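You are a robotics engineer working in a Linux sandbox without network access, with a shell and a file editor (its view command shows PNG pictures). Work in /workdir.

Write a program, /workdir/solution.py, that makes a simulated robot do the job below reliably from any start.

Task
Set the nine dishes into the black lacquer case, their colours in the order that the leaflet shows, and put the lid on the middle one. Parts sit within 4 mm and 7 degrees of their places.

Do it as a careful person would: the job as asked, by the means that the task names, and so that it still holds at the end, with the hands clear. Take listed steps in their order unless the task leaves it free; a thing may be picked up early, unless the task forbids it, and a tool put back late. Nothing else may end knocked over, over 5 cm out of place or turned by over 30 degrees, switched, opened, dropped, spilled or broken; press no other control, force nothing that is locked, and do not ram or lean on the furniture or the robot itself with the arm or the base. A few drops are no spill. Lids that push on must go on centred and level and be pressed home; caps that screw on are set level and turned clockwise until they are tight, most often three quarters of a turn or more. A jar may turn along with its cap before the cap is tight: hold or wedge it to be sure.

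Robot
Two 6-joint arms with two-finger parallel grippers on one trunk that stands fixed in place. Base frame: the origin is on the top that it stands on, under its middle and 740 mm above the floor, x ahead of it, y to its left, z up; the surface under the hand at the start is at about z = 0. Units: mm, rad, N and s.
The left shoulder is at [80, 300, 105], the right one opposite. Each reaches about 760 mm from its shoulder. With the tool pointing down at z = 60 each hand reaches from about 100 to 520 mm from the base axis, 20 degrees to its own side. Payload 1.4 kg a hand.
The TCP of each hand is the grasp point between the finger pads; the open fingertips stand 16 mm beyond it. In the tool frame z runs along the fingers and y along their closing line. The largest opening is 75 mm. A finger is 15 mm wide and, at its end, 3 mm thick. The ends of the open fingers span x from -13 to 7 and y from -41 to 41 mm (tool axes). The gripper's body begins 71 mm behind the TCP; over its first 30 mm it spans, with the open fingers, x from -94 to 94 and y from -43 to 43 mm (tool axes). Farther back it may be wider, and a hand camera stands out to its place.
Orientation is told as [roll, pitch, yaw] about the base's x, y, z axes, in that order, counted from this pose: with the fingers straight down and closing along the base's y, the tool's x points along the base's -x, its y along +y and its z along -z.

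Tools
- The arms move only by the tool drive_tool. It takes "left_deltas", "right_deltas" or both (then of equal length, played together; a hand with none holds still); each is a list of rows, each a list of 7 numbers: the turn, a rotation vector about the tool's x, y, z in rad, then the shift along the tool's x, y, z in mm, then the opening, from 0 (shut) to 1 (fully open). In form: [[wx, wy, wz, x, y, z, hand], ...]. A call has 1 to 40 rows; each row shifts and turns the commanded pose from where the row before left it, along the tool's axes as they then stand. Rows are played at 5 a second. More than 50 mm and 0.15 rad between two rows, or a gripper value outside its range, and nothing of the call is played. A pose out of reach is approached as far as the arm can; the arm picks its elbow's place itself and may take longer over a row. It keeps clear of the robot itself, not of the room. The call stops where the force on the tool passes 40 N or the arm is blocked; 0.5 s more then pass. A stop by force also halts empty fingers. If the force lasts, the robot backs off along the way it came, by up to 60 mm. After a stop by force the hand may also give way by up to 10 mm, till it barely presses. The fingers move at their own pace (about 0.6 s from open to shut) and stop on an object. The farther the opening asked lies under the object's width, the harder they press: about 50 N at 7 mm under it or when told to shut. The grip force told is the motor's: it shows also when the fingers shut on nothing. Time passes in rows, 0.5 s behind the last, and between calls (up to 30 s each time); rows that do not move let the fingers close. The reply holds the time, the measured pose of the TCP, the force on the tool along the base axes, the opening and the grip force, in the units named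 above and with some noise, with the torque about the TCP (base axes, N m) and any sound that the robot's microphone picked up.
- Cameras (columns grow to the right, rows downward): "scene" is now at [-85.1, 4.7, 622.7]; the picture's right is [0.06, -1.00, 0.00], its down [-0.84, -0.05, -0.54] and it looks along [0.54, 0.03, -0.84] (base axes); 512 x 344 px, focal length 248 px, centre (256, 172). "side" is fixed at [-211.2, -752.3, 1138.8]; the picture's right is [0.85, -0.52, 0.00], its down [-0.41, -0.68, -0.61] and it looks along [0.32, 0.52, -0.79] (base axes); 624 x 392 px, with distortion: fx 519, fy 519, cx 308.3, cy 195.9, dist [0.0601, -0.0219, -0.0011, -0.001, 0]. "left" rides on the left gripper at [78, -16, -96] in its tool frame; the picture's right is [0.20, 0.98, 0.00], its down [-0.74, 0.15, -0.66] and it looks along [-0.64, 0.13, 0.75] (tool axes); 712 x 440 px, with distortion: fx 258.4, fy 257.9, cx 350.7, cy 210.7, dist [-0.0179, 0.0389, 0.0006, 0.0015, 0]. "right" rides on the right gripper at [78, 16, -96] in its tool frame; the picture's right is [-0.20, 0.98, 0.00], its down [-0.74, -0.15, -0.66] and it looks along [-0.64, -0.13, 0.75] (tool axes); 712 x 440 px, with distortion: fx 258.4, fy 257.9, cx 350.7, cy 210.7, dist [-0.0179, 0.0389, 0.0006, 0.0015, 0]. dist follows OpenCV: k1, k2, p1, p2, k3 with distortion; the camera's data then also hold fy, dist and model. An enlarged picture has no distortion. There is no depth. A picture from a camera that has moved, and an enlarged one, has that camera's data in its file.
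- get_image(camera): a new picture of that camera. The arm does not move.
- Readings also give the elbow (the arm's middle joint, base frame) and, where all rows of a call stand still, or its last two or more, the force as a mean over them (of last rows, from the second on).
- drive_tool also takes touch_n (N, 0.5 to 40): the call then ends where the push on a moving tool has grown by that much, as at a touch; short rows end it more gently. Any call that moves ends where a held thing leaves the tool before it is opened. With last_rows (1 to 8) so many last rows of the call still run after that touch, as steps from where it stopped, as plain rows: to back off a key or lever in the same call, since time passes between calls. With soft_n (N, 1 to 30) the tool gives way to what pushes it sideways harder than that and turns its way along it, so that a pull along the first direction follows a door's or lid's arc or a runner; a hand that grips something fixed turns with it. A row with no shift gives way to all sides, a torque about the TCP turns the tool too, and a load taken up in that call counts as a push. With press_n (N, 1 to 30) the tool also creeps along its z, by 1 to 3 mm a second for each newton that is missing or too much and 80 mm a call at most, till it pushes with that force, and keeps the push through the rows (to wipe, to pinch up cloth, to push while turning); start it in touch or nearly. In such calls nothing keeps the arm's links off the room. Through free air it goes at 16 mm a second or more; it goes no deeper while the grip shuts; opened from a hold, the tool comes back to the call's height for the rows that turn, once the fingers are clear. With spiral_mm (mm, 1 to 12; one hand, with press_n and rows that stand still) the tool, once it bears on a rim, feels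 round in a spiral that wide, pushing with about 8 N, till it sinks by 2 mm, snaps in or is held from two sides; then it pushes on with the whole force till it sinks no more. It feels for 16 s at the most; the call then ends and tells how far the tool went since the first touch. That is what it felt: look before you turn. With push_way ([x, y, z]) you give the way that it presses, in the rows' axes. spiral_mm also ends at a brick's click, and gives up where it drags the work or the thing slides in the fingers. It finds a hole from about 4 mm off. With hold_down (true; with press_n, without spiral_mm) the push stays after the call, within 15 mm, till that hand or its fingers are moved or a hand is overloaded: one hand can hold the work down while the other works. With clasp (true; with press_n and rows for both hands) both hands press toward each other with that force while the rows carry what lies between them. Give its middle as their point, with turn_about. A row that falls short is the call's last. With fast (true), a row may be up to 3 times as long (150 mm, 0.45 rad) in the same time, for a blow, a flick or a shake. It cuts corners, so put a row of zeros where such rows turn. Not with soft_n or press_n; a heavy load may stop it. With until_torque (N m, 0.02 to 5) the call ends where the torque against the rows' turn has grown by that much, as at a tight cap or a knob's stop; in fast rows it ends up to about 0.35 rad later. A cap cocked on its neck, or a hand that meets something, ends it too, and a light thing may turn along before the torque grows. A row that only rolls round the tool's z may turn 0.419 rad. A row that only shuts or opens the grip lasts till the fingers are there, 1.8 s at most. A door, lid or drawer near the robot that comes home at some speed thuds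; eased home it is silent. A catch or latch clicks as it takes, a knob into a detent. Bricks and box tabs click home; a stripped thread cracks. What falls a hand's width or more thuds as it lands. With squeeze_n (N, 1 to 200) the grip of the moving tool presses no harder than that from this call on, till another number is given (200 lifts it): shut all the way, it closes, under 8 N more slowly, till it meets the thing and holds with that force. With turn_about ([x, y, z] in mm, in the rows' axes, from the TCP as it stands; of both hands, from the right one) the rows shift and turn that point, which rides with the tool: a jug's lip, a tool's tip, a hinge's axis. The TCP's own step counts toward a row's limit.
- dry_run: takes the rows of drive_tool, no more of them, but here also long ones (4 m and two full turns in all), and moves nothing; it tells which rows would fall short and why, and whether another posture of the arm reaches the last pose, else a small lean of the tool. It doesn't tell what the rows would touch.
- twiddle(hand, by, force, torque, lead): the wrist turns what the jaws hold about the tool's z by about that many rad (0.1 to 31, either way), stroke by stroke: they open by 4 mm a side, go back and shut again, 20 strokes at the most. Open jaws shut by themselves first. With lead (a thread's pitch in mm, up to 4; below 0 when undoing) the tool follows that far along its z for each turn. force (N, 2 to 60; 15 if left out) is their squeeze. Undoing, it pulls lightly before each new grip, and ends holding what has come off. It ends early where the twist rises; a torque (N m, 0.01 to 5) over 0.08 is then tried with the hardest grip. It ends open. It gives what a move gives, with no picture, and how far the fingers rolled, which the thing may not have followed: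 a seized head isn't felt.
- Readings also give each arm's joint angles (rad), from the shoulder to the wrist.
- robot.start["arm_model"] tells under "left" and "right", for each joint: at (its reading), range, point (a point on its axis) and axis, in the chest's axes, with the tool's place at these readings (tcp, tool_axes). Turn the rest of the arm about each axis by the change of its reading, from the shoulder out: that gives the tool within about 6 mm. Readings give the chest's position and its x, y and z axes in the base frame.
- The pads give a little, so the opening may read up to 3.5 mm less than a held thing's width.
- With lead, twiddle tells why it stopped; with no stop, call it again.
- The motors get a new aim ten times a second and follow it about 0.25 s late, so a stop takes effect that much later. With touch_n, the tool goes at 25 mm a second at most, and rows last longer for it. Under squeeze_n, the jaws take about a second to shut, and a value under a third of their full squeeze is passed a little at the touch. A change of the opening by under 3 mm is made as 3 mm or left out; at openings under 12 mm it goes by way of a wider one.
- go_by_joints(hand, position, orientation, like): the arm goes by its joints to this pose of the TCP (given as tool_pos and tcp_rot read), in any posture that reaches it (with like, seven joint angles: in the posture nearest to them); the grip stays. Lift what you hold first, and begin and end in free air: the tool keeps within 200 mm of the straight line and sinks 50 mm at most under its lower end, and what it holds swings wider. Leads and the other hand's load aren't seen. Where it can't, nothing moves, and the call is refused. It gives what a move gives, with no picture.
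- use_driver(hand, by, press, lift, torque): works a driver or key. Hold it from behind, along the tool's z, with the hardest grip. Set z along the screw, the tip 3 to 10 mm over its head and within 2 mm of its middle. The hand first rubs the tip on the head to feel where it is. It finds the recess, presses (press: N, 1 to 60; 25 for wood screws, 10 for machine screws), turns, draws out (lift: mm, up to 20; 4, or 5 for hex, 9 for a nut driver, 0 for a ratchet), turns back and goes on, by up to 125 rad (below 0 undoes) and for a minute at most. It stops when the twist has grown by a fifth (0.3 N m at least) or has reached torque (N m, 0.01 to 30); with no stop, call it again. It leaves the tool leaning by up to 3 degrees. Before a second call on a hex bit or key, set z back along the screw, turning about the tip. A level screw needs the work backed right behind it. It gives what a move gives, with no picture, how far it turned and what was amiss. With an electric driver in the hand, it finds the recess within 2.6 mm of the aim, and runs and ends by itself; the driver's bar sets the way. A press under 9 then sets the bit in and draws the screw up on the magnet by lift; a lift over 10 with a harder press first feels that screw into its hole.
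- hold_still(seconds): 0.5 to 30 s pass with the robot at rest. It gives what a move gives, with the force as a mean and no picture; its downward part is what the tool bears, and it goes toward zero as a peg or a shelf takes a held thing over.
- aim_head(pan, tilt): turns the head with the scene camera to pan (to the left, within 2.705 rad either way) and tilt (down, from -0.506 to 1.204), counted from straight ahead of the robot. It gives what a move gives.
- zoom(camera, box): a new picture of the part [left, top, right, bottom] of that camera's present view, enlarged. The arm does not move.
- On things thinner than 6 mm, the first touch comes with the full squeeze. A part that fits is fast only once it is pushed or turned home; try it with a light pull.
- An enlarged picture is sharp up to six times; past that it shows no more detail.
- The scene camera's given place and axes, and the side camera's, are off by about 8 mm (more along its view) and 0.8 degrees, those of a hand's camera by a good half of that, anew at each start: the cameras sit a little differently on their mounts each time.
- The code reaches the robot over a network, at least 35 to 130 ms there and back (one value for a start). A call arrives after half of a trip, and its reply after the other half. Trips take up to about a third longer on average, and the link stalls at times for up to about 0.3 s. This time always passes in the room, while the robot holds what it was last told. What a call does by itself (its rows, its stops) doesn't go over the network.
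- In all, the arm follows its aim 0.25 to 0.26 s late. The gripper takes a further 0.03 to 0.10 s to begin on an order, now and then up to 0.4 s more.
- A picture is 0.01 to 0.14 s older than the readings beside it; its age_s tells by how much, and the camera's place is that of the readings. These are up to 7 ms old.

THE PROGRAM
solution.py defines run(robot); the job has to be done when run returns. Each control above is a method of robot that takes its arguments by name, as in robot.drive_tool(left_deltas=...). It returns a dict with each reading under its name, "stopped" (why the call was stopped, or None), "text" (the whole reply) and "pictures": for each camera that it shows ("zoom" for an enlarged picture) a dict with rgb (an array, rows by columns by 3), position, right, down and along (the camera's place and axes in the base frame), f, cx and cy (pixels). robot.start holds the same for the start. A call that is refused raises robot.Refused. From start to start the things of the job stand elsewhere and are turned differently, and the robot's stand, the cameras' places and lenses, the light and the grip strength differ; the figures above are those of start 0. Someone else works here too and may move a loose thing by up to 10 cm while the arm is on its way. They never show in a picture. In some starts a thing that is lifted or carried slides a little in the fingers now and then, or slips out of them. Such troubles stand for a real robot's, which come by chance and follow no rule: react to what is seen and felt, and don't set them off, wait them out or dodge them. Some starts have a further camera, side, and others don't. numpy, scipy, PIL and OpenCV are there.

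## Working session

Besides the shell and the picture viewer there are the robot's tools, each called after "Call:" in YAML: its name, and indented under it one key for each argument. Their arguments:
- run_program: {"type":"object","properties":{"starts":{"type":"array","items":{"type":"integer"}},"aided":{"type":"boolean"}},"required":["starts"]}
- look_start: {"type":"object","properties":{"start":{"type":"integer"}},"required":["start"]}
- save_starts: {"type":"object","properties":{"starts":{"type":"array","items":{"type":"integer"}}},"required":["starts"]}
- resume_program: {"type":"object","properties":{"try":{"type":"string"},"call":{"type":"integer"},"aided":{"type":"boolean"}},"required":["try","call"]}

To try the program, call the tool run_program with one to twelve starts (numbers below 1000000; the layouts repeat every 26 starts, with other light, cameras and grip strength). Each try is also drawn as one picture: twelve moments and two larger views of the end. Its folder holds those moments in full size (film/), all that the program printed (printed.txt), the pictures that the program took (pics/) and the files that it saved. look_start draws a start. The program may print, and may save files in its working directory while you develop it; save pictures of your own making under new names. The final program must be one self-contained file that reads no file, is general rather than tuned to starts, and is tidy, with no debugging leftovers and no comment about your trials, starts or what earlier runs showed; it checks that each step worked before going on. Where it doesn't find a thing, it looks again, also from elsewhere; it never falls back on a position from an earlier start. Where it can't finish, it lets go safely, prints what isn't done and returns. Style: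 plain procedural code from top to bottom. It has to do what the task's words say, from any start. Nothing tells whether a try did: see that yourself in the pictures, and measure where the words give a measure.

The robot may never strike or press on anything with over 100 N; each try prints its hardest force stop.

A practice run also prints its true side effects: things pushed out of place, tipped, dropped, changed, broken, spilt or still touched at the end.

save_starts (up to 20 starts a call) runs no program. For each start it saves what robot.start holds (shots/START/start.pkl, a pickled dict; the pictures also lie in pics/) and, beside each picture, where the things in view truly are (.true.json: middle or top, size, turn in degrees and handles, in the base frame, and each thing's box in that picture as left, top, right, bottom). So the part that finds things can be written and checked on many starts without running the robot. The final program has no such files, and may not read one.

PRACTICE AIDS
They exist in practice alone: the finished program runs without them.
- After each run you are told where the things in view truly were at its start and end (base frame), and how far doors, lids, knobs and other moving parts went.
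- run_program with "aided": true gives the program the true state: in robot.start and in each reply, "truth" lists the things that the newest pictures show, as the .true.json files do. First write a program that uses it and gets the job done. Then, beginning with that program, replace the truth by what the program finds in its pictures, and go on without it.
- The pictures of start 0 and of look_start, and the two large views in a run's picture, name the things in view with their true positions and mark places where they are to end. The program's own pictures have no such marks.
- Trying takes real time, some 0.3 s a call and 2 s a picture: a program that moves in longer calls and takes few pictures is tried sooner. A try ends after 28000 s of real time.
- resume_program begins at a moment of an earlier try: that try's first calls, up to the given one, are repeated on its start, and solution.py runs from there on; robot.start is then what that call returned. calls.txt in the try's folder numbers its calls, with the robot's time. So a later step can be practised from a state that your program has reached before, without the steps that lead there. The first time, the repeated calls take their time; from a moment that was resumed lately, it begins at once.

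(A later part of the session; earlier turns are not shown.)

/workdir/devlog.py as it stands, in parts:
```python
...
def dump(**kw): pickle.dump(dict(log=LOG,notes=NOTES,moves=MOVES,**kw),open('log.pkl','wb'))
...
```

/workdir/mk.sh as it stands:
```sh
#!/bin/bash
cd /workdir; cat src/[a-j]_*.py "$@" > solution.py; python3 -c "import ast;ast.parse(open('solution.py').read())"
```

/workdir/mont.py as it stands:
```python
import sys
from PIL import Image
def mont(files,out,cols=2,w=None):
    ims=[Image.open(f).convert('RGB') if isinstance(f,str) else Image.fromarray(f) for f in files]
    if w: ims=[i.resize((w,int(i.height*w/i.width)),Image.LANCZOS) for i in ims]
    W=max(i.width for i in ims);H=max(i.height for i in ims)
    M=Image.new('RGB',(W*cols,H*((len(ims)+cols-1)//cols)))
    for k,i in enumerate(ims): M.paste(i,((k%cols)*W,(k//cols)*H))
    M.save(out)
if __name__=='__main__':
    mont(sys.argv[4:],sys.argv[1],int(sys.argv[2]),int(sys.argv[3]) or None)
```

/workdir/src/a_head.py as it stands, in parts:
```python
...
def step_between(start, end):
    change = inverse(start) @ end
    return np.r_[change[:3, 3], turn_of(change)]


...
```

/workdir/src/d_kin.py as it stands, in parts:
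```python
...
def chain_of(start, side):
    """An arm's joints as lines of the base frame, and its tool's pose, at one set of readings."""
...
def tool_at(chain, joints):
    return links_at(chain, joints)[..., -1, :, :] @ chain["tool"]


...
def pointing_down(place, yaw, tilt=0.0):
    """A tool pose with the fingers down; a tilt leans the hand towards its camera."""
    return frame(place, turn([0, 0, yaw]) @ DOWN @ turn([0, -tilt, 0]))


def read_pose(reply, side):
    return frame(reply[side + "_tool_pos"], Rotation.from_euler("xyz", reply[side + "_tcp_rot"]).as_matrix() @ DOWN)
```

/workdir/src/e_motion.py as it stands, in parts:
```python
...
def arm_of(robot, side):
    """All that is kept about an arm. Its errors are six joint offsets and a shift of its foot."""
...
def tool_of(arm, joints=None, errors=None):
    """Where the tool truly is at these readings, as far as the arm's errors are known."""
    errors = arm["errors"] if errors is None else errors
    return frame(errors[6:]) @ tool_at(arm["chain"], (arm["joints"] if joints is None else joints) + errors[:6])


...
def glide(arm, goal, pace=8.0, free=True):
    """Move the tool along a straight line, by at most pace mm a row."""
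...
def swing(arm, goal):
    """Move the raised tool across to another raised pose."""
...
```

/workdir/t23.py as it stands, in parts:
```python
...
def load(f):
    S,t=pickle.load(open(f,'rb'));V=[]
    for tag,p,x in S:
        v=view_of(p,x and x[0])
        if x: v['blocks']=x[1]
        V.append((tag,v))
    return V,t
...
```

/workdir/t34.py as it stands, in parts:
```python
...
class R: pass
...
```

```bash
cd /workdir; cat > an.sh <<'EOF'
#!/bin/bash
for d in runs/$1*; do echo "== $d"; grep -E "FAILED|STOP |LOST|SLID|NOT WELL|DROPPED|ASIDE|False|SOUND|all |lowered" $d/log.txt | cut -c1-130; grep END $d/log.txt | sed -E 's/.*T \[(.*)\] tilt ([0-9]*) yaw (.*)/(\1|\2|\3)/; s/ //g' | tr '\n' ' '; echo; done
EOF
chmod +x an.sh; ./an.sh 016; tail -22 runs/016_start124/log.txt | cut -c1-200
```

```text
== runs/016_start109
21 L68 all [0.94, 0.93, 0.93, 0.93, 0.93, 0.93, 0.92, 0.91, 0.94, 0.95]
193 L190  lowered [328.85, 473.31, 4.0] [330.01, 471.42, 72.08]
299 L269 STOP drive_tool stopped in row 8 (right hand): the held thing left the tool; the commanded pose is now the measured one
299 L269   glide FAILED
299 L271   held LOST 32.5 0.37 0.37
299 L271  take FAILED 32.5
299 L271  PUT ASIDE
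420 L347  lowered [393.77, -332.19, 4.0] [394.61, -328.06, 73.79]
605 L481  lowered [316.24, -450.41, 4.0] [319.11, -446.16, 78.7]
(-0.0,0.0,0.0|0|0) (0.0,0.5,0.0|0|0) (0.0,1.0,0.0|0|0) (-0.7,-0.2,0.0|0|0) (-2.0,0.0,0.0|0|-1) (1.4,0.5,0.0|0|0) (0.0,0.0,0.0|0|0) (0.7,-0.2,0.0|0|0) (-1.0,-1.0,0.0|0|-0) (-1.0,-1.0,0.0|0|-1) 
== runs/016_start112
58 L206 all [0.94, 0.93, 0.93, 0.93, 0.93, 0.93, 0.93, 0.85, 0.95, 0.95]
114 L234  lowered [187.02, -162.63, 4.0] [188.32, -167.5, 78.79]
456 L582   held LOST 56.3 0.32 0.47
456 L582  take FAILED 56.3
470 L582  lowered [290.0, -350.0, 4.0] [290.79, -349.84, 95.6]
470 L582  PUT ASIDE
527 L613  lowered [291.26, -350.5, 4.0] [289.91, -355.52, 79.36]
(-0.3,-0.0,0.0|0|0) (0.2,1.9,0.0|0|0) (0.7,-0.0,0.0|0|0) (-1.3,0.5,0.0|0|-0) (-0.3,2.0,0.0|0|0) (0.2,1.9,0.0|0|0) (0.7,-0.0,0.0|0|0) (2.3,1.1,0.0|0|0) (-1.0,-1.0,0.0|0|0) (-1.0,0.0,0.0|0|-1) 
== runs/016_start119
43 L137 all [0.93, 0.93, 0.93, 0.93, 0.93, 0.93, 0.92, 0.91, 0.95, 0.95]
98 L182   NOT WELL [2.7, -0.5, 1.83, 1.02, -0.96, -0.38] 2.6
214 L269   NOT WELL [-1.43, -0.38, 1.2, -0.66, 3.74, -0.86] 2.6
294 L337  take FAILED 74.9
342 L366  lowered [263.99, 376.74, 4.0] [264.39, 379.87, 78.38]
752 L750   NOT WELL [-2.57, 1.01, 0.86, 1.38, 1.35, -0.64] 2.6
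875 L862 STOP drive_tool stopped in row 9 (left hand): the held thing left the tool; the commanded pose is now the measured one
875 L862   glide FAILED
875 L864   held LOST 0.0 0.31 0.38
875 L864  take FAILED 0.0
895 L864  lowered [339.96, 168.46, 4.0] [313.9, 138.28, 80.09]
895 L864  PUT ASIDE
933 L883 STOP drive_tool stopped in row 6 (left hand): the held thing left the tool; the commanded pose is now the measured one
933 L883   glide FAILED
933 L885   held LOST 0.0 0.35 0.32
933 L885  take FAILED 0.0
952 L885  lowered [325.25, 157.47, 4.0] [338.84, 195.34, 99.48]
952 L885  PUT ASIDE
(2.2,-0.0,0.0|0|0) (1.7,-0.3,0.0|0|1) (0.2,-0.2,0.0|0|0) (-1.2,-0.5,0.0|0|0) (-0.9,0.8,0.0|0|0) (0.9,0.3,0.0|0|0) (1.1,0.9,0.0|0|0) (-1.3,0.9,0.0|0|0) (0.1,-1.0,0.0|0|0) (-1.9,-1.1,0.0|0|0) 
== runs/016_start120
17 L91 all [0.93, 0.93, 0.93, 0.93, 0.92, 0.92, 0.92, 0.92, 0.94, 0.95]
338 L321  lowered [290.0, -200.0, 4.0] [286.78, -195.46, 75.86]
372 L348  take FAILED 75.0
431 L379  lowered [290.0, -175.0, 4.0] [287.78, -170.94, 76.93]
595 L532  left pepper dish FAILED T [1.9, 1.7, 20.0] tilt 1 yaw -0
620 L532  lowered [266.27, 403.13, 4.0] [266.46, 403.5, 72.66]
620 L532  PUT ASIDE
729 L612  lowered [290.0, -200.0, 4.0] [288.59, -204.35, 76.14]
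783 L645  lowered [286.73, -201.05, 4.0] [289.47, -205.04, 77.77]
838 L678  lowered [286.54, -201.21, 4.0] [288.29, -204.19, 74.23]
877 L709   SLID [3.38, 0.69, -9.95, 1.24, -4.91, 0.69] 0.34 0.69
894 L711  lowered [286.57, -200.67, 4.0] [287.06, -201.62, 87.21]
(1.1,-0.2,0.0|0|0) (1.1,-0.4,0.0|0|-0) (-0.9,-1.1,0.0|0|-0) (-1.0,0.4,0.0|0|1) (1.1,-0.2,0.0|0|0) (0.4,0.3,0.0|0|1) (2.2,0.8,0.0|0|1) (1.1,-0.4,0.0|0|0) (-0.1,-1.0,0.0|0|1) (1.0,-0.1,0.0|0|1) 
== runs/016_start124
64 L229 all [0.94, 0.93, 0.93, 0.93, 0.93, 0.92, 0.92, 0.91, 0.95, 0.95]
97 L254  take FAILED 75.1
133 L278  take FAILED 75.1
167 L302  take FAILED 75.1
201 L326  take FAILED 75.1
235 L350  take FAILED 75.1
274 L377  take FAILED 75.1
(170.9,-99.9,2.0|0|19) (-192.4,183.9,2.0|0|4) (-72.4,511.7,2.0|0|-22) (-303.0,-44.8,2.0|0|-10) (-374.2,101.9,2.0|0|5) (265.1,-119.0,2.0|0|1) (214.1,479.5,0.0|11|-16) (-325.3,-112.9,2.0|0|-8) (-226.7,64.3,2.0|0|19) (220.3,-15.6,-39.0|0|-18) 
== runs/016_start125
22 L91 all [0.93, 0.93, 0.93, 0.93, 0.92, 0.91, 0.91, 0.9, 0.91, 0.95]
85 L119  lowered [140.0, -125.0, 4.0] [141.99, -125.25, 72.41]
268 L232  lowered [140.0, 175.0, 4.0] [136.49, 179.51, 152.38]
477 L362  lowered [290.0, -175.0, 4.0] [293.12, -177.33, 78.58]
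515 L390  take FAILED 75.0
554 L418  take FAILED 75.0
593 L446  take FAILED 75.0
631 L474  take FAILED 75.0
676 L505  take FAILED 75.0
787 L611  left egg white dish FAILED T [3.3, 0.3, 8.0] tilt 0 yaw 1
810 L611  lowered [289.57, -176.67, 4.0] [290.17, -176.55, 78.85]
810 L611  PUT ASIDE
956 L710  lowered [271.84, 356.45, 4.0] [268.72, 350.24, 77.12]
1079 L801  lowered [290.0, -175.0, 4.0] [290.38, -180.33, 79.49]
(0.2,-0.4,0.0|0|0) (-0.5,1.5,0.0|0|0) (-1.6,1.8,0.0|0|0) (-1.3,0.9,0.0|0|-1) (0.4,1.6,0.0|0|-1) (2.9,0.5,0.0|0|0) (0.2,-0.4,0.0|0|0) (-1.4,-0.5,0.0|0|0) (-1.2,-1.9,0.0|0|0) (-1.3,-2.9,0.0|0|0) 
195 L323   tint True 0.07
201 L326  take FAILED 75.1
214 L327 case True [315.77, -40.0, 0.0] -81.21 0.98
214 L346 find carrot dish True [170.55, -236.65, 7.0] [1.0, -1.0, -1.0]
214 L346  move ('right', 3, 0.03)
229 L347   tint True 0.07
235 L350  take FAILED 75.1
248 L351 case True [315.76, -40.0, 0.0] -81.21 0.98
248 L370 find carrot dish True [170.61, -236.6, 7.0] [1.0, -1.0, -1.0]
248 L370  move ('right', 1, -0.02)
263 L371   tint True 0.08
274 L377  take FAILED 75.1
274 L377 END carrot dish T [170.9, -99.9, 2.0] tilt 0 yaw 19
274 L377 END cucumber dish T [-192.4, 183.9, 2.0] tilt 0 yaw 4
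274 L377 END egg yolk dish T [-72.4, 511.7, 2.0] tilt 0 yaw -22
274 L377 END beef dish T [-303.0, -44.8, 2.0] tilt 0 yaw -10
274 L377 END egg white dish T [-374.2, 101.9, 2.0] tilt 0 yaw 5
274 L377 END pepper dish T [265.1, -119.0, 2.0] tilt 0 yaw 1
274 L377 END mushroom dish T [214.1, 479.5, 0.0] tilt 11 yaw -16
274 L377 END radish dish T [-325.3, -112.9, 2.0] tilt 0 yaw -8
274 L377 END wheat wrap dish T [-226.7, 64.3, 2.0] tilt 0 yaw 19
274 L377 END inlaid lid T [220.3, -15.6, -39.0] tilt 0 yaw -18
```

```bash
cd /workdir && cat > mv.py <<'EOF'
from dev import *
np.set_printoptions(precision=3,suppress=True,linewidth=220)
run=sys.argv[1];D=pickle.load(open(glob.glob(f'runs/*{run}*/log.pkl')[0],'rb'));M=D['moves']
st=pickle.load(open('shots/0/start.pkl','rb'));CH={s:chain_of(st,s) for s in('left','right')}
thr=float(sys.argv[2])
for i,m in enumerate(M):
    c=CH[m['side']];a=tool_at(c,m['path'][-1]);b=tool_at(c,m['q']);d=np.linalg.norm((a-b)[:3,3])
    if d>thr and (m['free'] or d>2*thr): print(i,m['side'][0],'H'*m['held'],len(m['path']),a[:3,3].round(),(b-a)[:3,3].round(),'q',m['path'][-1].round(2),'dq',m['q']-m['path'][-1],'r',round(np.linalg.norm(a[:2,3]-c['points'][0,:2])))
print(CH['left']['range'].T,CH['left']['points'][0])
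EOF
python3 mv.py 016_start124 12 | tail -32; python3 mv.py 016_start125 14 | cut -c1-200 | head -40
```

```text
12 r  7 [ 172. -234.   40.] [-1. -1. 24.] q [ 0.13 -0.53  2.56  1.12  1.52  1.32] dq [-0.001 -0.008 -0.093  0.115  0.002 -0.007] r 130
13 r  6 [ 172. -234.   40.] [-1.  0. 24.] q [ 0.14 -0.53  2.56  1.12  1.52  1.32] dq [ 0.001  0.001 -0.094  0.113 -0.003 -0.004] r 130
14 r  6 [ 172. -233.   40.] [ 1. -1. 24.] q [ 0.14 -0.53  2.56  1.12  1.53  1.32] dq [-0.003 -0.013 -0.091  0.106  0.001 -0.005] r 130
15 r  7 [ 173. -234.   96.] [ 1.  0. 25.] q [ 0.14 -0.55  2.35  1.35  1.53  1.32] dq [ 0.004  0.007 -0.105  0.094  0.003  0.002] r 131
16 r  59 [ -48. -635.  132.] [ 5. -2. 26.] q [-1.91  0.2   1.56  1.08  1.54  0.07] dq [ 0.015  0.009 -0.115  0.103 -0.     0.01 ] r 352
17 r  59 [ 170. -232.   94.] [ 0. -0. 23.] q [ 0.38 -0.58  2.34  1.37  1.7   1.54] dq [-0.009  0.012 -0.095  0.084 -0.004 -0.009] r 129
18 r  11 [ 171. -235.   68.] [ 0. -1. 23.] q [ 0.32 -0.59  2.45  1.26  1.67  1.5 ] dq [-0.004  0.003 -0.092  0.094  0.004 -0.003] r 129
19 r  6 [ 172. -234.   69.] [ 0.  0. 23.] q [ 0.32 -0.59  2.45  1.26  1.67  1.5 ] dq [-0.002  0.    -0.09   0.088 -0.002 -0.004] r 130
20 r  6 [ 172. -234.   69.] [ 1.  0. 22.] q [ 0.33 -0.59  2.45  1.26  1.67  1.5 ] dq [-0.004  0.004 -0.089  0.084 -0.001 -0.002] r 130
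21 r  59 [ -46. -637.  132.] [ 4. -3. 25.] q [-1.9   0.21  1.56  1.09  1.53  0.08] dq [ 0.014  0.009 -0.111  0.094  0.002  0.01 ] r 353
22 r  60 [ 172. -233.   94.] [-0. -0. 20.] q [ 0.16 -0.56  2.35  1.35  1.54  1.33] dq [ 0.001  0.006 -0.084  0.08   0.001  0.002] r 131
23 r  10 [ 172. -234.   68.] [-1. -1. 18.] q [ 0.14 -0.55  2.45  1.25  1.53  1.31] dq [-0.006  0.007 -0.076  0.085  0.003 -0.006] r 130
24 r  5 [ 173. -234.   69.] [-1.  0. 20.] q [ 0.14 -0.54  2.45  1.25  1.53  1.32] dq [-0.004 -0.005 -0.075  0.082 -0.006 -0.005] r 131
25 r  5 [ 172. -234.   69.] [ 0. -0. 18.] q [ 0.14 -0.55  2.45  1.25  1.53  1.32] dq [ 0.003 -0.005 -0.07   0.074  0.004  0.006] r 130
26 r  59 [ -45. -637.  131.] [ 4. -3. 27.] q [-1.9   0.21  1.56  1.09  1.53  0.08] dq [ 0.011 -0.002 -0.102  0.086 -0.004  0.01 ] r 353
27 r  60 [ 169. -234.   93.] [-2. -2. 17.] q [ 0.56 -0.57  2.33  1.42  1.84  1.74] dq [-0.006  0.002 -0.068  0.072  0.002 -0.004] r 128
28 r  9 [ 171. -235.   69.] [-1. -2. 16.] q [ 0.53 -0.58  2.44  1.3   1.83  1.7 ] dq [-0.016 -0.006 -0.062  0.067 -0.005 -0.018] r 128
29 r  5 [ 171. -234.   69.] [-2. -1. 14.] q [ 0.53 -0.58  2.43  1.3   1.82  1.71] dq [-0.004  0.003 -0.058  0.068 -0.002 -0.002] r 129
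30 r  4 [ 171. -234.   69.] [-2. -0. 15.] q [ 0.53 -0.58  2.44  1.3   1.82  1.71] dq [-0.    -0.002 -0.058  0.064 -0.002 -0.008] r 129
31 r  59 [ -43. -638.  132.] [ 3. -3. 26.] q [-1.9   0.21  1.56  1.09  1.53  0.09] dq [ 0.011 -0.003 -0.098  0.079  0.004  0.012] r 353
32 r  60 [ 171. -234.   94.] [-3. -0. 13.] q [ 0.35 -0.58  2.34  1.37  1.69  1.52] dq [ 0.006  0.01  -0.057  0.067 -0.001  0.006] r 129
33 r  9 [ 171. -235.   68.] [-2. -2. 12.] q [ 0.32 -0.59  2.45  1.26  1.67  1.5 ] dq [-0.014 -0.009 -0.046  0.056 -0.003 -0.006] r 129
36 r  59 [ -43. -638.  133.] [ 2. -3. 27.] q [-1.9   0.21  1.55  1.09  1.53  0.09] dq [ 0.008 -0.003 -0.101  0.079  0.003  0.01 ] r 354
41 r  8 [ 172. -234.   40.] [-4. -0. 35.] q [ 0.14 -0.53  2.56  1.11  1.52  1.31] dq [ 0.01  -0.038 -0.122  0.162  0.006  0.01 ] r 130
42 r  8 [ 172. -235.   40.] [-6. -1. 35.] q [ 0.13 -0.54  2.56  1.12  1.52  1.31] dq [ 0.009 -0.031 -0.126  0.178  0.007  0.011] r 130
43 r  8 [ 173. -235.   40.] [-7. -1. 41.] q [ 0.13 -0.54  2.56  1.11  1.52  1.31] dq [ 0.009 -0.029 -0.151  0.208  0.007  0.008] r 130
[[-2.583 -1.536  0.035 -1.536  0.035 -2.059]
 [ 3.019  2.059  3.054  1.536  3.107  2.059]] [ 60.1 300.   64.2]
49 l  8 [140. 180. 137.] [-0.  0. 15.] q [ 1.05 -0.44  2.1   1.35  1.59 -0.13] dq [-0.001  0.009 -0.067  0.058 -0.001 -0.006] r 144
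50 l  63 [-54. 624. 134.] [-2.  1. 18.] q [-1.89  0.18  1.59  1.09  1.61  0.01] dq [ 0.001  0.007 -0.078  0.067  0.009 -0.   ] r 344
93 l  71 [ 285. -174.   95.] [-1. -0. 22.] q [1.16 0.85 0.75 1.12 1.78 0.35] dq [ 0.002  0.03  -0.143  0.104  0.003  0.003] r 525
95 l  4 [ 289. -172.   78.] [-1. -1. 18.] q [1.14 0.82 0.88 1.02 1.74 0.35] dq [ 0.005  0.016 -0.098  0.078  0.004 -0.   ] r 525
97 l  71 [-53. 624. 137.] [ 4.  2. 14.] q [-1.89  0.16  1.59  1.09  1.6   0.01] dq [ 0.006  0.003 -0.058  0.053 -0.009  0.006] r 343
98 l  70 [ 286. -173.  100.] [-1. -1. 21.] q [1.16 0.85 0.74 1.14 1.77 0.35] dq [ 0.003  0.023 -0.124  0.084  0.     0.   ] r 524
99 l  10 [ 287. -173.   77.] [ 1.  0. 16.] q [1.15 0.81 0.9  1.01 1.75 0.35] dq [-0.     0.005 -0.071  0.058  0.005  0.001] r 524
100 l  4 [ 289. -172.   78.] [ 2. -0. 16.] q [1.14 0.82 0.88 1.02 1.74 0.35] dq [-0.003  0.001 -0.063  0.049 -0.001 -0.001] r 525
101 l  5 [ 289. -172.   78.] [-0. -2. 18.] q [1.14 0.82 0.87 1.02 1.74 0.35] dq [ 0.003 -0.002 -0.066  0.049  0.003 -0.001] r 525
103 l  71 [ 286. -173.  101.] [ 1. -3. 18.] q [1.16 0.83 0.76 1.12 1.77 0.35] dq [ 0.001  0.022 -0.111  0.069  0.    -0.   ] r 524
105 l  4 [ 289. -173.   78.] [ 1. -0. 17.] q [1.15 0.82 0.87 1.02 1.74 0.35] dq [-0.001 -0.006 -0.052  0.043 -0.001  0.001] r 525
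108 l  70 [ 286. -173.  101.] [ 3. -3. 23.] q [1.16 0.84 0.74 1.13 1.77 0.35] dq [-0.002  0.015 -0.112  0.065  0.003 -0.001] r 524
113 l  71 [ 286. -172.  102.] [ 1. -3. 21.] q [1.16 0.83 0.76 1.12 1.76 0.35] dq [ 0.001  0.01  -0.098  0.056  0.001  0.   ] r 524
115 l  2 [ 289. -173.   78.] [  8. -12.  27.] q [1.15 0.82 0.87 1.03 1.75 0.35] dq [-0.003 -0.009 -0.071 -0.001  0.002  0.001] r 525
118 l  2 [ 287. -175.   50.] [ 3. -4. 22.] q [1.15 0.82 0.99 0.91 1.75 0.35] dq [-0.004 -0.013 -0.054  0.034 -0.005 -0.004] r 526
120 l  11 [ 287. -174.  102.] [ 3. -3. 15.] q [1.15 0.84 0.74 1.13 1.75 0.35] dq [-0.002  0.018 -0.089  0.045  0.001 -0.   ] r 525
122 l  71 [ 286. -172.  102.] [ 4. -5. 18.] q [1.16 0.83 0.77 1.11 1.76 0.35] dq [-0.004  0.027 -0.116  0.059 -0.003 -0.   ] r 524
127 l H 9 [ 286. -173.  112.] [ 1. -4. 15.] q [1.15 0.86 0.66 1.19 1.75 0.35] dq [ 0.002  0.027 -0.107  0.053 -0.003 -0.002] r 525
128 l H 25 [436.  83. 109.] [ 4. -1. 15.] q [ 0.48  0.49  1.28  1.11  1.24 -0.93] dq [ 0.001 -0.011 -0.038  0.016  0.008  0.009] r 435
[[-2.583 -1.536  0.035 -1.536  0.035 -2.059]
 [ 3.019  2.059  3.054  1.536  3.107  2.059]] [ 60.1 300.   64.2]
```

```bash
cd /workdir && python3 mv.py 016_start124 6 | head -12;  python3 mv.py 016_start125 5 | cut -c1-200 | sed -n 1,200p | awk '$1>=36 && $1<=50'; python3 mv.py 016_start120 12 | cut -c1-200 | head -30; python3 mv.py 016_start112 12 | cut -c1-200 | head; python3 mv.py 016_start119 12 | cut -c1-200 | head; grep -n " 2[3-6][0-9]\.[0-9] s" runs/016_start125/calls.txt | tr '\n' ';'
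```

```text
12 r  7 [ 172. -234.   40.] [-1. -1. 24.] q [ 0.13 -0.53  2.56  1.12  1.52  1.32] dq [-0.001 -0.008 -0.093  0.115  0.002 -0.007] r 130
13 r  6 [ 172. -234.   40.] [-1.  0. 24.] q [ 0.14 -0.53  2.56  1.12  1.52  1.32] dq [ 0.001  0.001 -0.094  0.113 -0.003 -0.004] r 130
14 r  6 [ 172. -233.   40.] [ 1. -1. 24.] q [ 0.14 -0.53  2.56  1.12  1.53  1.32] dq [-0.003 -0.013 -0.091  0.106  0.001 -0.005] r 130
15 r  7 [ 173. -234.   96.] [ 1.  0. 25.] q [ 0.14 -0.55  2.35  1.35  1.53  1.32] dq [ 0.004  0.007 -0.105  0.094  0.003  0.002] r 131
16 r  59 [ -48. -635.  132.] [ 5. -2. 26.] q [-1.91  0.2   1.56  1.08  1.54  0.07] dq [ 0.015  0.009 -0.115  0.103 -0.     0.01 ] r 352
17 r  59 [ 170. -232.   94.] [ 0. -0. 23.] q [ 0.38 -0.58  2.34  1.37  1.7   1.54] dq [-0.009  0.012 -0.095  0.084 -0.004 -0.009] r 129
18 r  11 [ 171. -235.   68.] [ 0. -1. 23.] q [ 0.32 -0.59  2.45  1.26  1.67  1.5 ] dq [-0.004  0.003 -0.092  0.094  0.004 -0.003] r 129
19 r  6 [ 172. -234.   69.] [ 0.  0. 23.] q [ 0.32 -0.59  2.45  1.26  1.67  1.5 ] dq [-0.002  0.    -0.09   0.088 -0.002 -0.004] r 130
20 r  6 [ 172. -234.   69.] [ 1.  0. 22.] q [ 0.33 -0.59  2.45  1.26  1.67  1.5 ] dq [-0.004  0.004 -0.089  0.084 -0.001 -0.002] r 130
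21 r  59 [ -46. -637.  132.] [ 4. -3. 25.] q [-1.9   0.21  1.56  1.09  1.53  0.08] dq [ 0.014  0.009 -0.111  0.094  0.002  0.01 ] r 353
22 r  60 [ 172. -233.   94.] [-0. -0. 20.] q [ 0.16 -0.56  2.35  1.35  1.54  1.33] dq [ 0.001  0.006 -0.084  0.08   0.001  0.002] r 131
23 r  10 [ 172. -234.   68.] [-1. -1. 18.] q [ 0.14 -0.55  2.45  1.25  1.53  1.31] dq [-0.006  0.007 -0.076  0.085  0.003 -0.006] r 130
48 l H 6 [141. 180.  74.] [-0.  0. 14.] q [ 1.04 -0.45  2.36  1.1   1.59 -0.14] dq [ 0.002 -0.006 -0.054  0.059  0.001  0.003] r 145
49 l  8 [140. 180. 137.] [-0.  0. 15.] q [ 1.05 -0.44  2.1   1.35  1.59 -0.13] dq [-0.001  0.009 -0.067  0.058 -0.001 -0.006] r 144
50 l  63 [-54. 624. 134.] [-2.  1. 18.] q [-1.89  0.18  1.59  1.09  1.61  0.01] dq [ 0.001  0.007 -0.078  0.067  0.009 -0.   ] r 344
[[-2.583 -1.536  0.035 -1.536  0.035 -2.059]
 [ 3.019  2.059  3.054  1.536  3.107  2.059]] [ 60.1 300.   64.2]
[[-2.583 -1.536  0.035 -1.536  0.035 -2.059]
 [ 3.019  2.059  3.054  1.536  3.107  2.059]] [ 60.1 300.   64.2]
214 l H 10 [319. 185. 132.] [  1.  -0. -30.] q [ 0.42 -0.    1.78  1.14  1.65  0.26] dq [ 0.001  0.003  0.116 -0.122  0.001  0.   ] r 283
[[-2.583 -1.536  0.035 -1.536  0.035 -2.059]
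 [ 3.019  2.059  3.054  1.536  3.107  2.059]] [ 60.1 300.   64.2]
105:105 230.8 s drive_tool;106:106 230.9 s zoom;107:107 231.4 s zoom;108:108 232.5 s get_image;109:109 238.2 s drive_tool;110:110 238.4 s get_image;111:111 240.5 s drive_tool;112:112 240.6 s get_image;113:113 242.7 s drive_tool;114:114 242.8 s get_image;115:115 244.9 s drive_tool;116:116 247.5 s drive_tool;117:117 247.6 s get_image;118:118 256.4 s drive_tool;119:119 259.2 s drive_tool;120:120 259.3 s get_image;121:121 261.6 s drive_tool;122:122 262.9 s drive_tool;123:123 263.9 s drive_tool;124:124 265.7 s drive_tool;125:125 268.0 s drive_tool;
```

```bash
cd /workdir && cat > exp8.py <<'EOF'

def rows_to(arm,poses):
    rows=[];last=arm['sent']
    for p in poses:
        s=step_between(last,p);rows.append([*s[3:].tolist(),*s[:3].tolist(),1.0]);last=p
    return rows
def run(robot):
    arm=arm_of(robot,'left');T=robot.drive_tool
    class W:
        start=robot.start;Refused=robot.Refused
        def drive_tool(s,**k):
            r=robot.drive_tool(**k);s.last=r;return r
        def __getattr__(s,n): return getattr(robot,n)
    w=W();arm['robot']=w
    swing(arm,pointing_down([141,180,130],-.9,0));print(w.last['text'][:300],w.last['stopped'],'\n',list(w.last))
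    r=robot.dry_run(left_deltas=rows_to(arm,[pointing_down([141,180,z],-.9,0) for z in (110,90,70,50,35)]));print({k:v for k,v in r.items() if k!='pictures'})
    r=robot.dry_run(left_deltas=rows_to(arm,[pointing_down([341,180,z],-.9,0) for z in (110,35)]));print({k:v for k,v in r.items() if k!='pictures'})
    glide(arm,pointing_down([141,180,40],-.9,0));print(w.last['text'],w.last['stopped'])
    print(read_pose(w.last,'left')[:3,3],arm['sent'][:3,3])
    r=robot.drive_tool(left_deltas=[[0,0,0,0,0,0,1]]*3);print(r['left_tool_pos'],r['text'][:200])
    arm['sent']=read_pose(r,'left');arm['aim']=arm['joints']
    glide(arm,pointing_down([241,180,120],-.9,0));print(tool_of(arm)[:3,3])
    glide(arm,pointing_down([261,180,100],-.9,0));print(tool_of(arm)[:3,3])
    import pickle,time;R=[]
    for rad in (110,130,150,170,190,220):
        for roll in (-1.8,-1.2,-.6,0,.6,1.2,1.8):
            for tilt in (0,.3):
                b=-.5;pl=lambda z:pointing_down([60+rad*np.cos(b),300+rad*np.sin(b),z],b+roll,tilt)
                r=robot.dry_run(left_deltas=rows_to(arm,[pointing_down([60+260*np.cos(b),300+260*np.sin(b),110],b+roll,tilt),pl(110),pl(75),pl(40)]));R.append((rad,roll,tilt,r['text']))
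    pickle.dump(R,open('dry.pkl','wb'))
EOF
./mk.sh exp8.py
```

```text
(no output)
```

Call:
run_program:
  starts: [125]
  aided: true

```text
start 125: the program ran to its end; ended at 29 s after 91 calls; force stops 0; side effects: none; picture: runs/017_start125/film.png
truly, at the start (base frame, mm): lacquer case middle [364.0, 67.0, 9.0], turned -84.0 degrees; carrot dish middle [209.0, -191.0, 23.0], turned 39.0 degrees; cucumber dish middle [268.0, 255.0, 26.0], turned -82.0 degrees; egg yolk dish middle [224.0, 474.0, 26.0], turned -97.0 degrees; beef dish middle [293.0, -317.0, 26.0], turned -74.0 degrees; egg white dish middle [385.0, -296.0, 26.0], turned 101.0 degrees; pepper dish middle [271.0, 355.0, 26.0], turned 18.0 degrees; mushroom dish middle [305.0, -414.0, 25.0], turned -6.0 degrees; radish dish middle [332.0, 453.0, 26.0], turned 83.0 degrees; wheat wrap dish middle [396.0, 286.0, 32.0], turned 145.0 degrees; inlaid lid middle [389.0, -156.0, 24.0], turned -101.0 degrees; dish board middle [333.0, -247.0, 4.0], turned -89.0 degrees; dish board middle [315.0, 365.0, 4.0], turned -90.0 degrees; nine dishes leaflet middle [616.0, 34.0, 133.0], turned -94.0 degrees
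truly, at the end (base frame, mm): lacquer case middle [364.0, 67.0, 9.0], turned -84.0 degrees; carrot dish middle [209.0, -191.0, 23.0], turned 39.0 degrees; cucumber dish middle [268.0, 255.0, 26.0], turned -82.0 degrees; egg yolk dish middle [224.0, 474.0, 26.0], turned -97.0 degrees; beef dish middle [293.0, -317.0, 26.0], turned -74.0 degrees; egg white dish middle [385.0, -296.0, 26.0], turned 101.0 degrees; pepper dish middle [271.0, 355.0, 26.0], turned 18.0 degrees; mushroom dish middle [305.0, -414.0, 25.0], turned -6.0 degrees; radish dish middle [332.0, 453.0, 26.0], turned 83.0 degrees; wheat wrap dish middle [396.0, 286.0, 32.0], turned 145.0 degrees; inlaid lid middle [389.0, -156.0, 24.0], turned -101.0 degrees; dish board middle [333.0, -247.0, 4.0], turned -89.0 degrees; dish board middle [315.0, 365.0, 4.0], turned -90.0 degrees; nine dishes leaflet middle [616.0, 34.0, 133.0], turned -94.0 degrees
size': [82.0, 58.0, 36.0], 'yaw': 101.0, 'tilt': 0, 'foot_top_z': [8.0, 44.0]}, {'name': 'pepper dish', 'centre': [271.0, 355.0, 26.0], 'size': [82.0, 58.0, 36.0], 'yaw': 18.0, 'tilt': 0, 'foot_top_z': [8.0, 44.0]}, {'name': 'mushroom dish', 'centre': [305.0, -414.0, 25.0], 'size': [82.0, 58.0, 36.0], 'yaw': -6.0, 'tilt': 14, 'foot_top_z': [-1.0, 51.0]}, {'name': 'radish dish', 'centre': [332.0, 453.0, 26.0], 'size': [82.0, 58.0, 36.0], 'yaw': 83.0, 'tilt': 0, 'foot_top_z': [8.0, 44.0]}, {'name': 'wheat wrap dish', 'centre': [396.0, 286.0, 32.0], 'size': [84.0, 84.0, 48.0], 'yaw': 145.0, 'tilt': 0, 'foot_top_z': [8.0, 56.0]}, {'name': 'inlaid lid', 'centre': [389.0, -156.0, 24.0], 'size': [84.0, 84.0, 32.0], 'yaw': -101.0, 'tilt': 0, 'foot_top_z': [8.0, 40.0]}, {'name': 'dish board', 'centre': [333.0, -247.0, 4.0], 'size': [320.0, 210.0, 8.0], 'yaw': -89.0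, 'tilt': 0, 'foot_top_z': [0.0, 8.0]}, {'name': 'dish board', 'centre': [315.0, 365.0, 4.0], 'size': [320.0, 210.0, 8.0], 'yaw': -90.0, 'tilt': 0, 'foot_top_z': [0.0, 8.0]}, {'name': 'nine dishes leaflet', 'centre': [616.0, 34.0, 133.0], 'size': [420.0, 193.0, 265.0], 'yaw': -94.0, 'tilt': 0, 'foot_top_z': [0.0, 265.0]}]}
clock: 10.5
left_tool_pos: [140.1, 180.2, 51.2]
left_tcp_rot: [0.002, 0.007, -0.895]
left_contact_force: [-1.2, -0.3, 1.9]
left_wrist_torque: [0.01, -0.02, 0.01]
left_opening: 75.0
left_grasp_force: 0.0
left_joint angles: [0.962, -0.283, 0.0, 2.363, 1.068, 1.573, 0.066]
left_elbow: [29.0, 344.2, 359.1]
left hand out of reach, approached as far as the arm can: row 15 (row 15: the arm would meet the robot's body; short by 5.0 mm and 0.0 rad)
right_tool_pos: [394.6, -294.9, 127.5]
right_tcp_rot: [0.007, 0.033, -0.005]
right_contact_force: [-0.1, 0.5, -0.1]
right_wrist_torque: [0.0, 0.04, -0.02]
right_opening: 75.0
right_grasp_force: 0.1
right_joint angles: [0.009, 0.452, 0.0, 1.265, 1.457, 1.564, 0.014]
right_elbow: [194.9, -299.0, 343.0]
left joints allow a turn about the tool's z of: [0.0, -1.745]
chest position: [0.0, 0.1, 105.0]
chest axes: [[1.0, 0.0, 0.0], [0.0, 1.0, 0.0], [0.0, 0.0, 1.0]]
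head pan, tilt: [0.082, 0.976] None
[140.1 180.2  51.2] [137.63082099 179.49717221  35.81712765]
[140.1, 180.2, 51.0] clock: 11.8
left_tool_pos: [140.1, 180.2, 51.0]
left_tcp_rot: [0.002, 0.007, -0.895]
left_contact_force: [0.4, -1.0, 0.1]
left_mean force: [-0.45, 0.08, 0.99]
left_wrist_torque: [0.06, 0.02, 0.03]
lef
[239.79973441 179.80019736 113.69909357]
[259.09982041 180.60012156  93.49966953]
```

```bash
cd /workdir && wc -l src/*.py && cat src/a_head.py src/b_shapes.py
```

```text
   74 src/a_head.py
  157 src/b_shapes.py
  209 src/c_vision.py
   79 src/d_kin.py
  196 src/e_motion.py
  119 src/f_search.py
   81 src/g_plan.py
  188 src/h_handling.py
  194 src/i_survey.py
  149 src/j_main.py
 1446 total
"""Set nine dishes into the lacquer case as the leaflet shows, and put the lid on the middle one.

Poses are 4 x 4 matrices, lengths are in mm and angles in rad. A thing's own frame stands on the
middle of its underside; a ring dish's y axis points at its narrow end.
"""
import cv2
import numpy as np
from scipy.ndimage import gaussian_filter1d, maximum_filter
from scipy.optimize import linear_sum_assignment
from scipy.spatial import ConvexHull
from scipy.spatial.transform import Rotation

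UP = np.array([0.0, 0.0, 1.0])
EIGHTH = np.pi / 4


# ---------------------------------------------------------------- poses

def turn(vector):
    """The rotation matrix of a rotation vector."""
    return cv2.Rodrigues(np.asarray(vector, float))[0]


def turn_of(matrix):
    """The rotation vector of a rotation matrix or pose."""
    return Rotation.from_matrix(matrix[:3, :3]).as_rotvec()


def frame(place=(0, 0, 0), axes=None):
    pose = np.eye(4)
    pose[:3, 3] = place
    if axes is not None:
        pose[:3, :3] = axes
    return pose


def upright(place, yaw):
    return frame(place, turn([0, 0, yaw]))


def inverse(pose):
    return frame(-pose[:3, :3].T @ pose[:3, 3], pose[:3, :3].T)


def carry(pose, points):
    return np.asarray(points) @ pose[:3, :3].T + pose[:3, 3]


def nudged(pose, step):
    """The pose after a shift and a turn along its own axes."""
    return pose @ frame(step[:3], turn(step[3:]))


def step_between(start, end):
    change = inverse(start) @ end
    return np.r_[change[:3, 3], turn_of(change)]


def yaw_of(pose):
    return np.arctan2(pose[1, 0] - pose[0, 1], pose[0, 0] + pose[1, 1])


def lean_of(pose):
    return np.arccos(np.clip(pose[2, 2], -1, 1))


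def wrapped(angle, period=2 * np.pi):
    return (angle + period / 2) % period - period / 2


def unit(vector):
    return vector / (np.linalg.norm(vector, axis=-1, keepdims=True) + 1e-12)


# ---------------------------------------------------------------- the shapes of the things

DISH_OUTLINE = np.array([[-41.05, -28.8], [41.05, -28.8], [17.2, 28.8], [-17.2, 28.8]])
DISH_HEIGHT, DISH_WALL, DISH_TAPER = 35.9, 2.8, 2.5
BOWL_RADIUS, BOWL_HEIGHT, BOWL_WALL, BOWL_TAPER = 41.9, 48.0, 2.8, 2.4
CASE_RADIUS, CASE_HEIGHT, CASE_WALL, CASE_FLOOR = 107.6, 18.0, 4.6, 6.0
RIB_ENDS, RIB_HEIGHT, RIB_WIDTH = (53.0, 106.0), 9.0, 2.7
RING_RADIUS = 74.0
LID_RADIUS, LID_PLUG, LID_TOP, LID_HEIGHT, KNOB_RADIUS = 41.6, 7.0, 12.0, 32.0, 8.0
PAGE_SIZE, PAGE_SLOPE, LEAFLET_DEPTH = np.array([420.0, 297.0]), np.pi / 3, 193.0
PLATE_BACK, PLATE_FRONT, PLATE_SIDE = 25.0, 93.0, 200.0
INLAY = np.array([[14.3, 0], [25.3, -5.2], [34.7, 0], [25.3, 5.2]])
FINGER = {"toe": [6, 0, 16], "tip": [5.9, 2.8, 16], "knee": [6.1, 7.5, -11.1], "shoulder": [6.2, 25.7, -55],
          "heel": [-6.5, 0, 15.9], "back": [-45.2, 0, -36.2], "root": [6, 0, -66], "hip": [-58, 25, -55]}


def octagon(apothem):
    angles = EIGHTH * (np.arange(8) + 0.5)
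    return apothem / np.cos(EIGHTH / 2) * np.c_[np.cos(angles), np.sin(angles)]


def at_height(outline, z):
    return np.c_[outline, np.full(len(outline), z)]


def sides_of(outline):
    """The ends and the outward normal of each side of a level, anticlockwise outline."""
    return [(a, b, unit(np.cross(b - a, UP))) for a, b in zip(outline, np.roll(outline, -1, 0))]


def inset(outline, by):
    normals = np.array([normal[:2] for _, _, normal in sides_of(at_height(outline, 0))])
    both = normals + np.roll(normals, 1, 0)
    return outline - by * both / (both * normals).sum(1, keepdims=True)


def prism(outline, low, high):
    return np.r_[at_height(outline, low), at_height(outline, high)]


def planes_of(points):
    return np.unique(ConvexHull(points).equations.round(6), axis=0)


def blocks_at(shape, pose):
    return [planes @ inverse(pose) for planes in shape["blocks"]]


def edge(a, b, across, face=UP, width=0.0, light=0, weight=1.0, piece=11.0):
    """An edge cut into pieces. It borders the face that lies across from it and looks along face.

    With a width it is the middle of a band of red lacquer; else light tells whether the face is
    lighter (1) or darker (-1) than what lies beside it.
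    """
    count = max(1, round(np.linalg.norm(b - a) / piece))
    return [{"a": a + (b - a) * (k + 0.1) / count, "b": a + (b - a) * (k + 0.9) / count, "across": across,
             "face": face, "width": width, "light": light, "weight": weight} for k in range(count)]


def shape_of(pieces, solids, hull):
    """Edges to fit, blocks that hide edges, and the corners of the hull."""
    return {"edges": {key: np.array([piece[key] for piece in pieces], float) for key in pieces[0]},
            "blocks": [planes_of(solid) for solid in solids], "hull": hull}


def dish_shape(outline, height, wall, taper):
    """A dish with this outline at its rim; its foot is narrower by the taper all round."""
    rim, foot = at_height(outline, height), at_height(inset(outline, taper), 0)
    pieces = []
    for a, b, out in sides_of(at_height(inset(outline, wall / 2), height)):
        pieces += edge(a + 2 * unit(b - a), b - 2 * unit(b - a), -out, width=wall)
    for (a, b, out), (above_a, above_b, _) in zip(sides_of(foot), sides_of(rim)):
        face = unit(out - UP * taper / height)
        pieces += edge(a, b, UP, face, weight=0.5)
        pieces += edge(a, above_a, unit(b - a), face, weight=0.35)
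        pieces += edge(b, above_b, unit(a - b), face, weight=0.35)
    solid = np.r_[at_height(inset(outline, taper + 0.4), 0.4), at_height(inset(outline, 0.4), height - 0.4)]
    return shape_of(pieces, [solid], np.r_[foot, rim])


def case_shape():
    pieces, walls = [], []
    for a, b, out in sides_of(at_height(octagon(CASE_RADIUS), CASE_HEIGHT)):
        pieces += edge(a, b, -out, light=-1, weight=0.7)
        pieces += edge(a - CASE_WALL * out, b - CASE_WALL * out, out, weight=0.2)
        top = np.array([a - 0.4 * out, b - 0.4 * out, a - 4 * out, b - 4 * out])
        walls.append(prism(top[:, :2], 0, CASE_HEIGHT - 0.4))
    for along in unit(at_height(octagon(1), 0)):
        inner, outer = (along * radius + UP * RIB_HEIGHT for radius in RIB_ENDS)
        pieces += edge(inner, outer, np.cross(UP, along), width=RIB_WIDTH)
    return shape_of(pieces, walls, prism(octagon(CASE_RADIUS), 0, CASE_HEIGHT))


def lid_shape():
    pieces = []
    for a, b, out in sides_of(at_height(octagon(LID_RADIUS), LID_TOP)):
        pieces += edge(a, b, -out, light=-1)
    for index in range(8):
        for a, b, out in sides_of(carry(upright([0, 0, 0], index * EIGHTH), at_height(INLAY, LID_TOP))):
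            pieces += edge(a, b, -out, light=1, weight=0.6)
    knob = prism(octagon(KNOB_RADIUS + 1), LID_TOP, LID_HEIGHT)
    return shape_of(pieces, [knob], prism(octagon(LID_RADIUS), 0, LID_TOP))


def page_shape():
    """The leaflet's page, lying in its own x-y plane with its top towards y."""
    outline = at_height(PAGE_SIZE * [[-0.5, 0], [0.5, 0], [0.5, 1], [-0.5, 1]], 0)
    return shape_of([piece for a, b, out in sides_of(outline) for piece in edge(a, b, -out, light=1, piece=30.0)], [], outline)


def plates_shape():
    """The inner ends of the two dark plates that the arms stand on, in the base frame."""
    pieces, corners = [], []
    for sign in (-1, 1):
        back, front = (np.array([x, sign * PLATE_SIDE, 3]) for x in (PLATE_BACK, PLATE_FRONT))
        ahead, outward = np.array([1.0, 0, 0]), np.array([0.0, sign, 0])
        pieces += edge(back + 6 * ahead, front - 6 * ahead, outward, light=-1)
        pieces += edge(back + 6 * outward, back + 70 * outward, ahead, light=-1)
        pieces += edge(front + 6 * outward, front + 70 * outward, -ahead, light=-1)
        corners += [back, front]
    return shape_of(pieces, [], np.array(corners))


def finger_corners(sign, opening):
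    """The corners of one finger in the tool frame."""
    return {name: np.array([x, sign * (y + opening / 2), z]) for name, (x, y, z) in FINGER.items()}


def fingers_shape(opening):
    """Both fingers as the hand's camera sees them."""
    pieces, solids = [], []
    for sign in (-1, 1):
        at = finger_corners(sign, opening)
        inward, ahead = np.array([0, -sign, 0]), np.array([1.0, 0, 0])
        pieces += edge(at["tip"], at["knee"], inward, ahead, piece=5.0)
        pieces += edge(at["knee"], at["shoulder"], inward, ahead, weight=0.5)
        pieces += edge(at["heel"], at["back"], ahead, inward, weight=0.5)
        pieces += edge(at["toe"], at["heel"], -UP, inward, piece=4.0)
        pieces += edge(at["toe"], at["tip"], -UP, ahead, weight=2.0)
        solids += [np.array(list(at.values()))]
    return shape_of(pieces, [], np.concatenate(solids)) | {"solids": solids}


def joined(members):
    """One shape made of several, each given with its pose."""
    edges = {key: np.concatenate([carry(pose, shape["edges"][key]) if key in "ab" else
                                  shape["edges"][key] @ pose[:3, :3].T if key in ("across", "face") else
                                  shape["edges"][key] for shape, pose in members]) for key in members[0][0]["edges"]}
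    return {"edges": edges, "blocks": [block for shape, pose in members for block in blocks_at(shape, pose)],
            "hull": np.concatenate([carry(pose, shape["hull"]) for shape, pose in members])}


SHAPES = {"ring": dish_shape(DISH_OUTLINE, DISH_HEIGHT, DISH_WALL, DISH_TAPER), "case": case_shape(),
          "bowl": dish_shape(octagon(BOWL_RADIUS), BOWL_HEIGHT, BOWL_WALL, BOWL_TAPER), "lid": lid_shape(),
          "page": page_shape(), "plates": plates_shape()}
```

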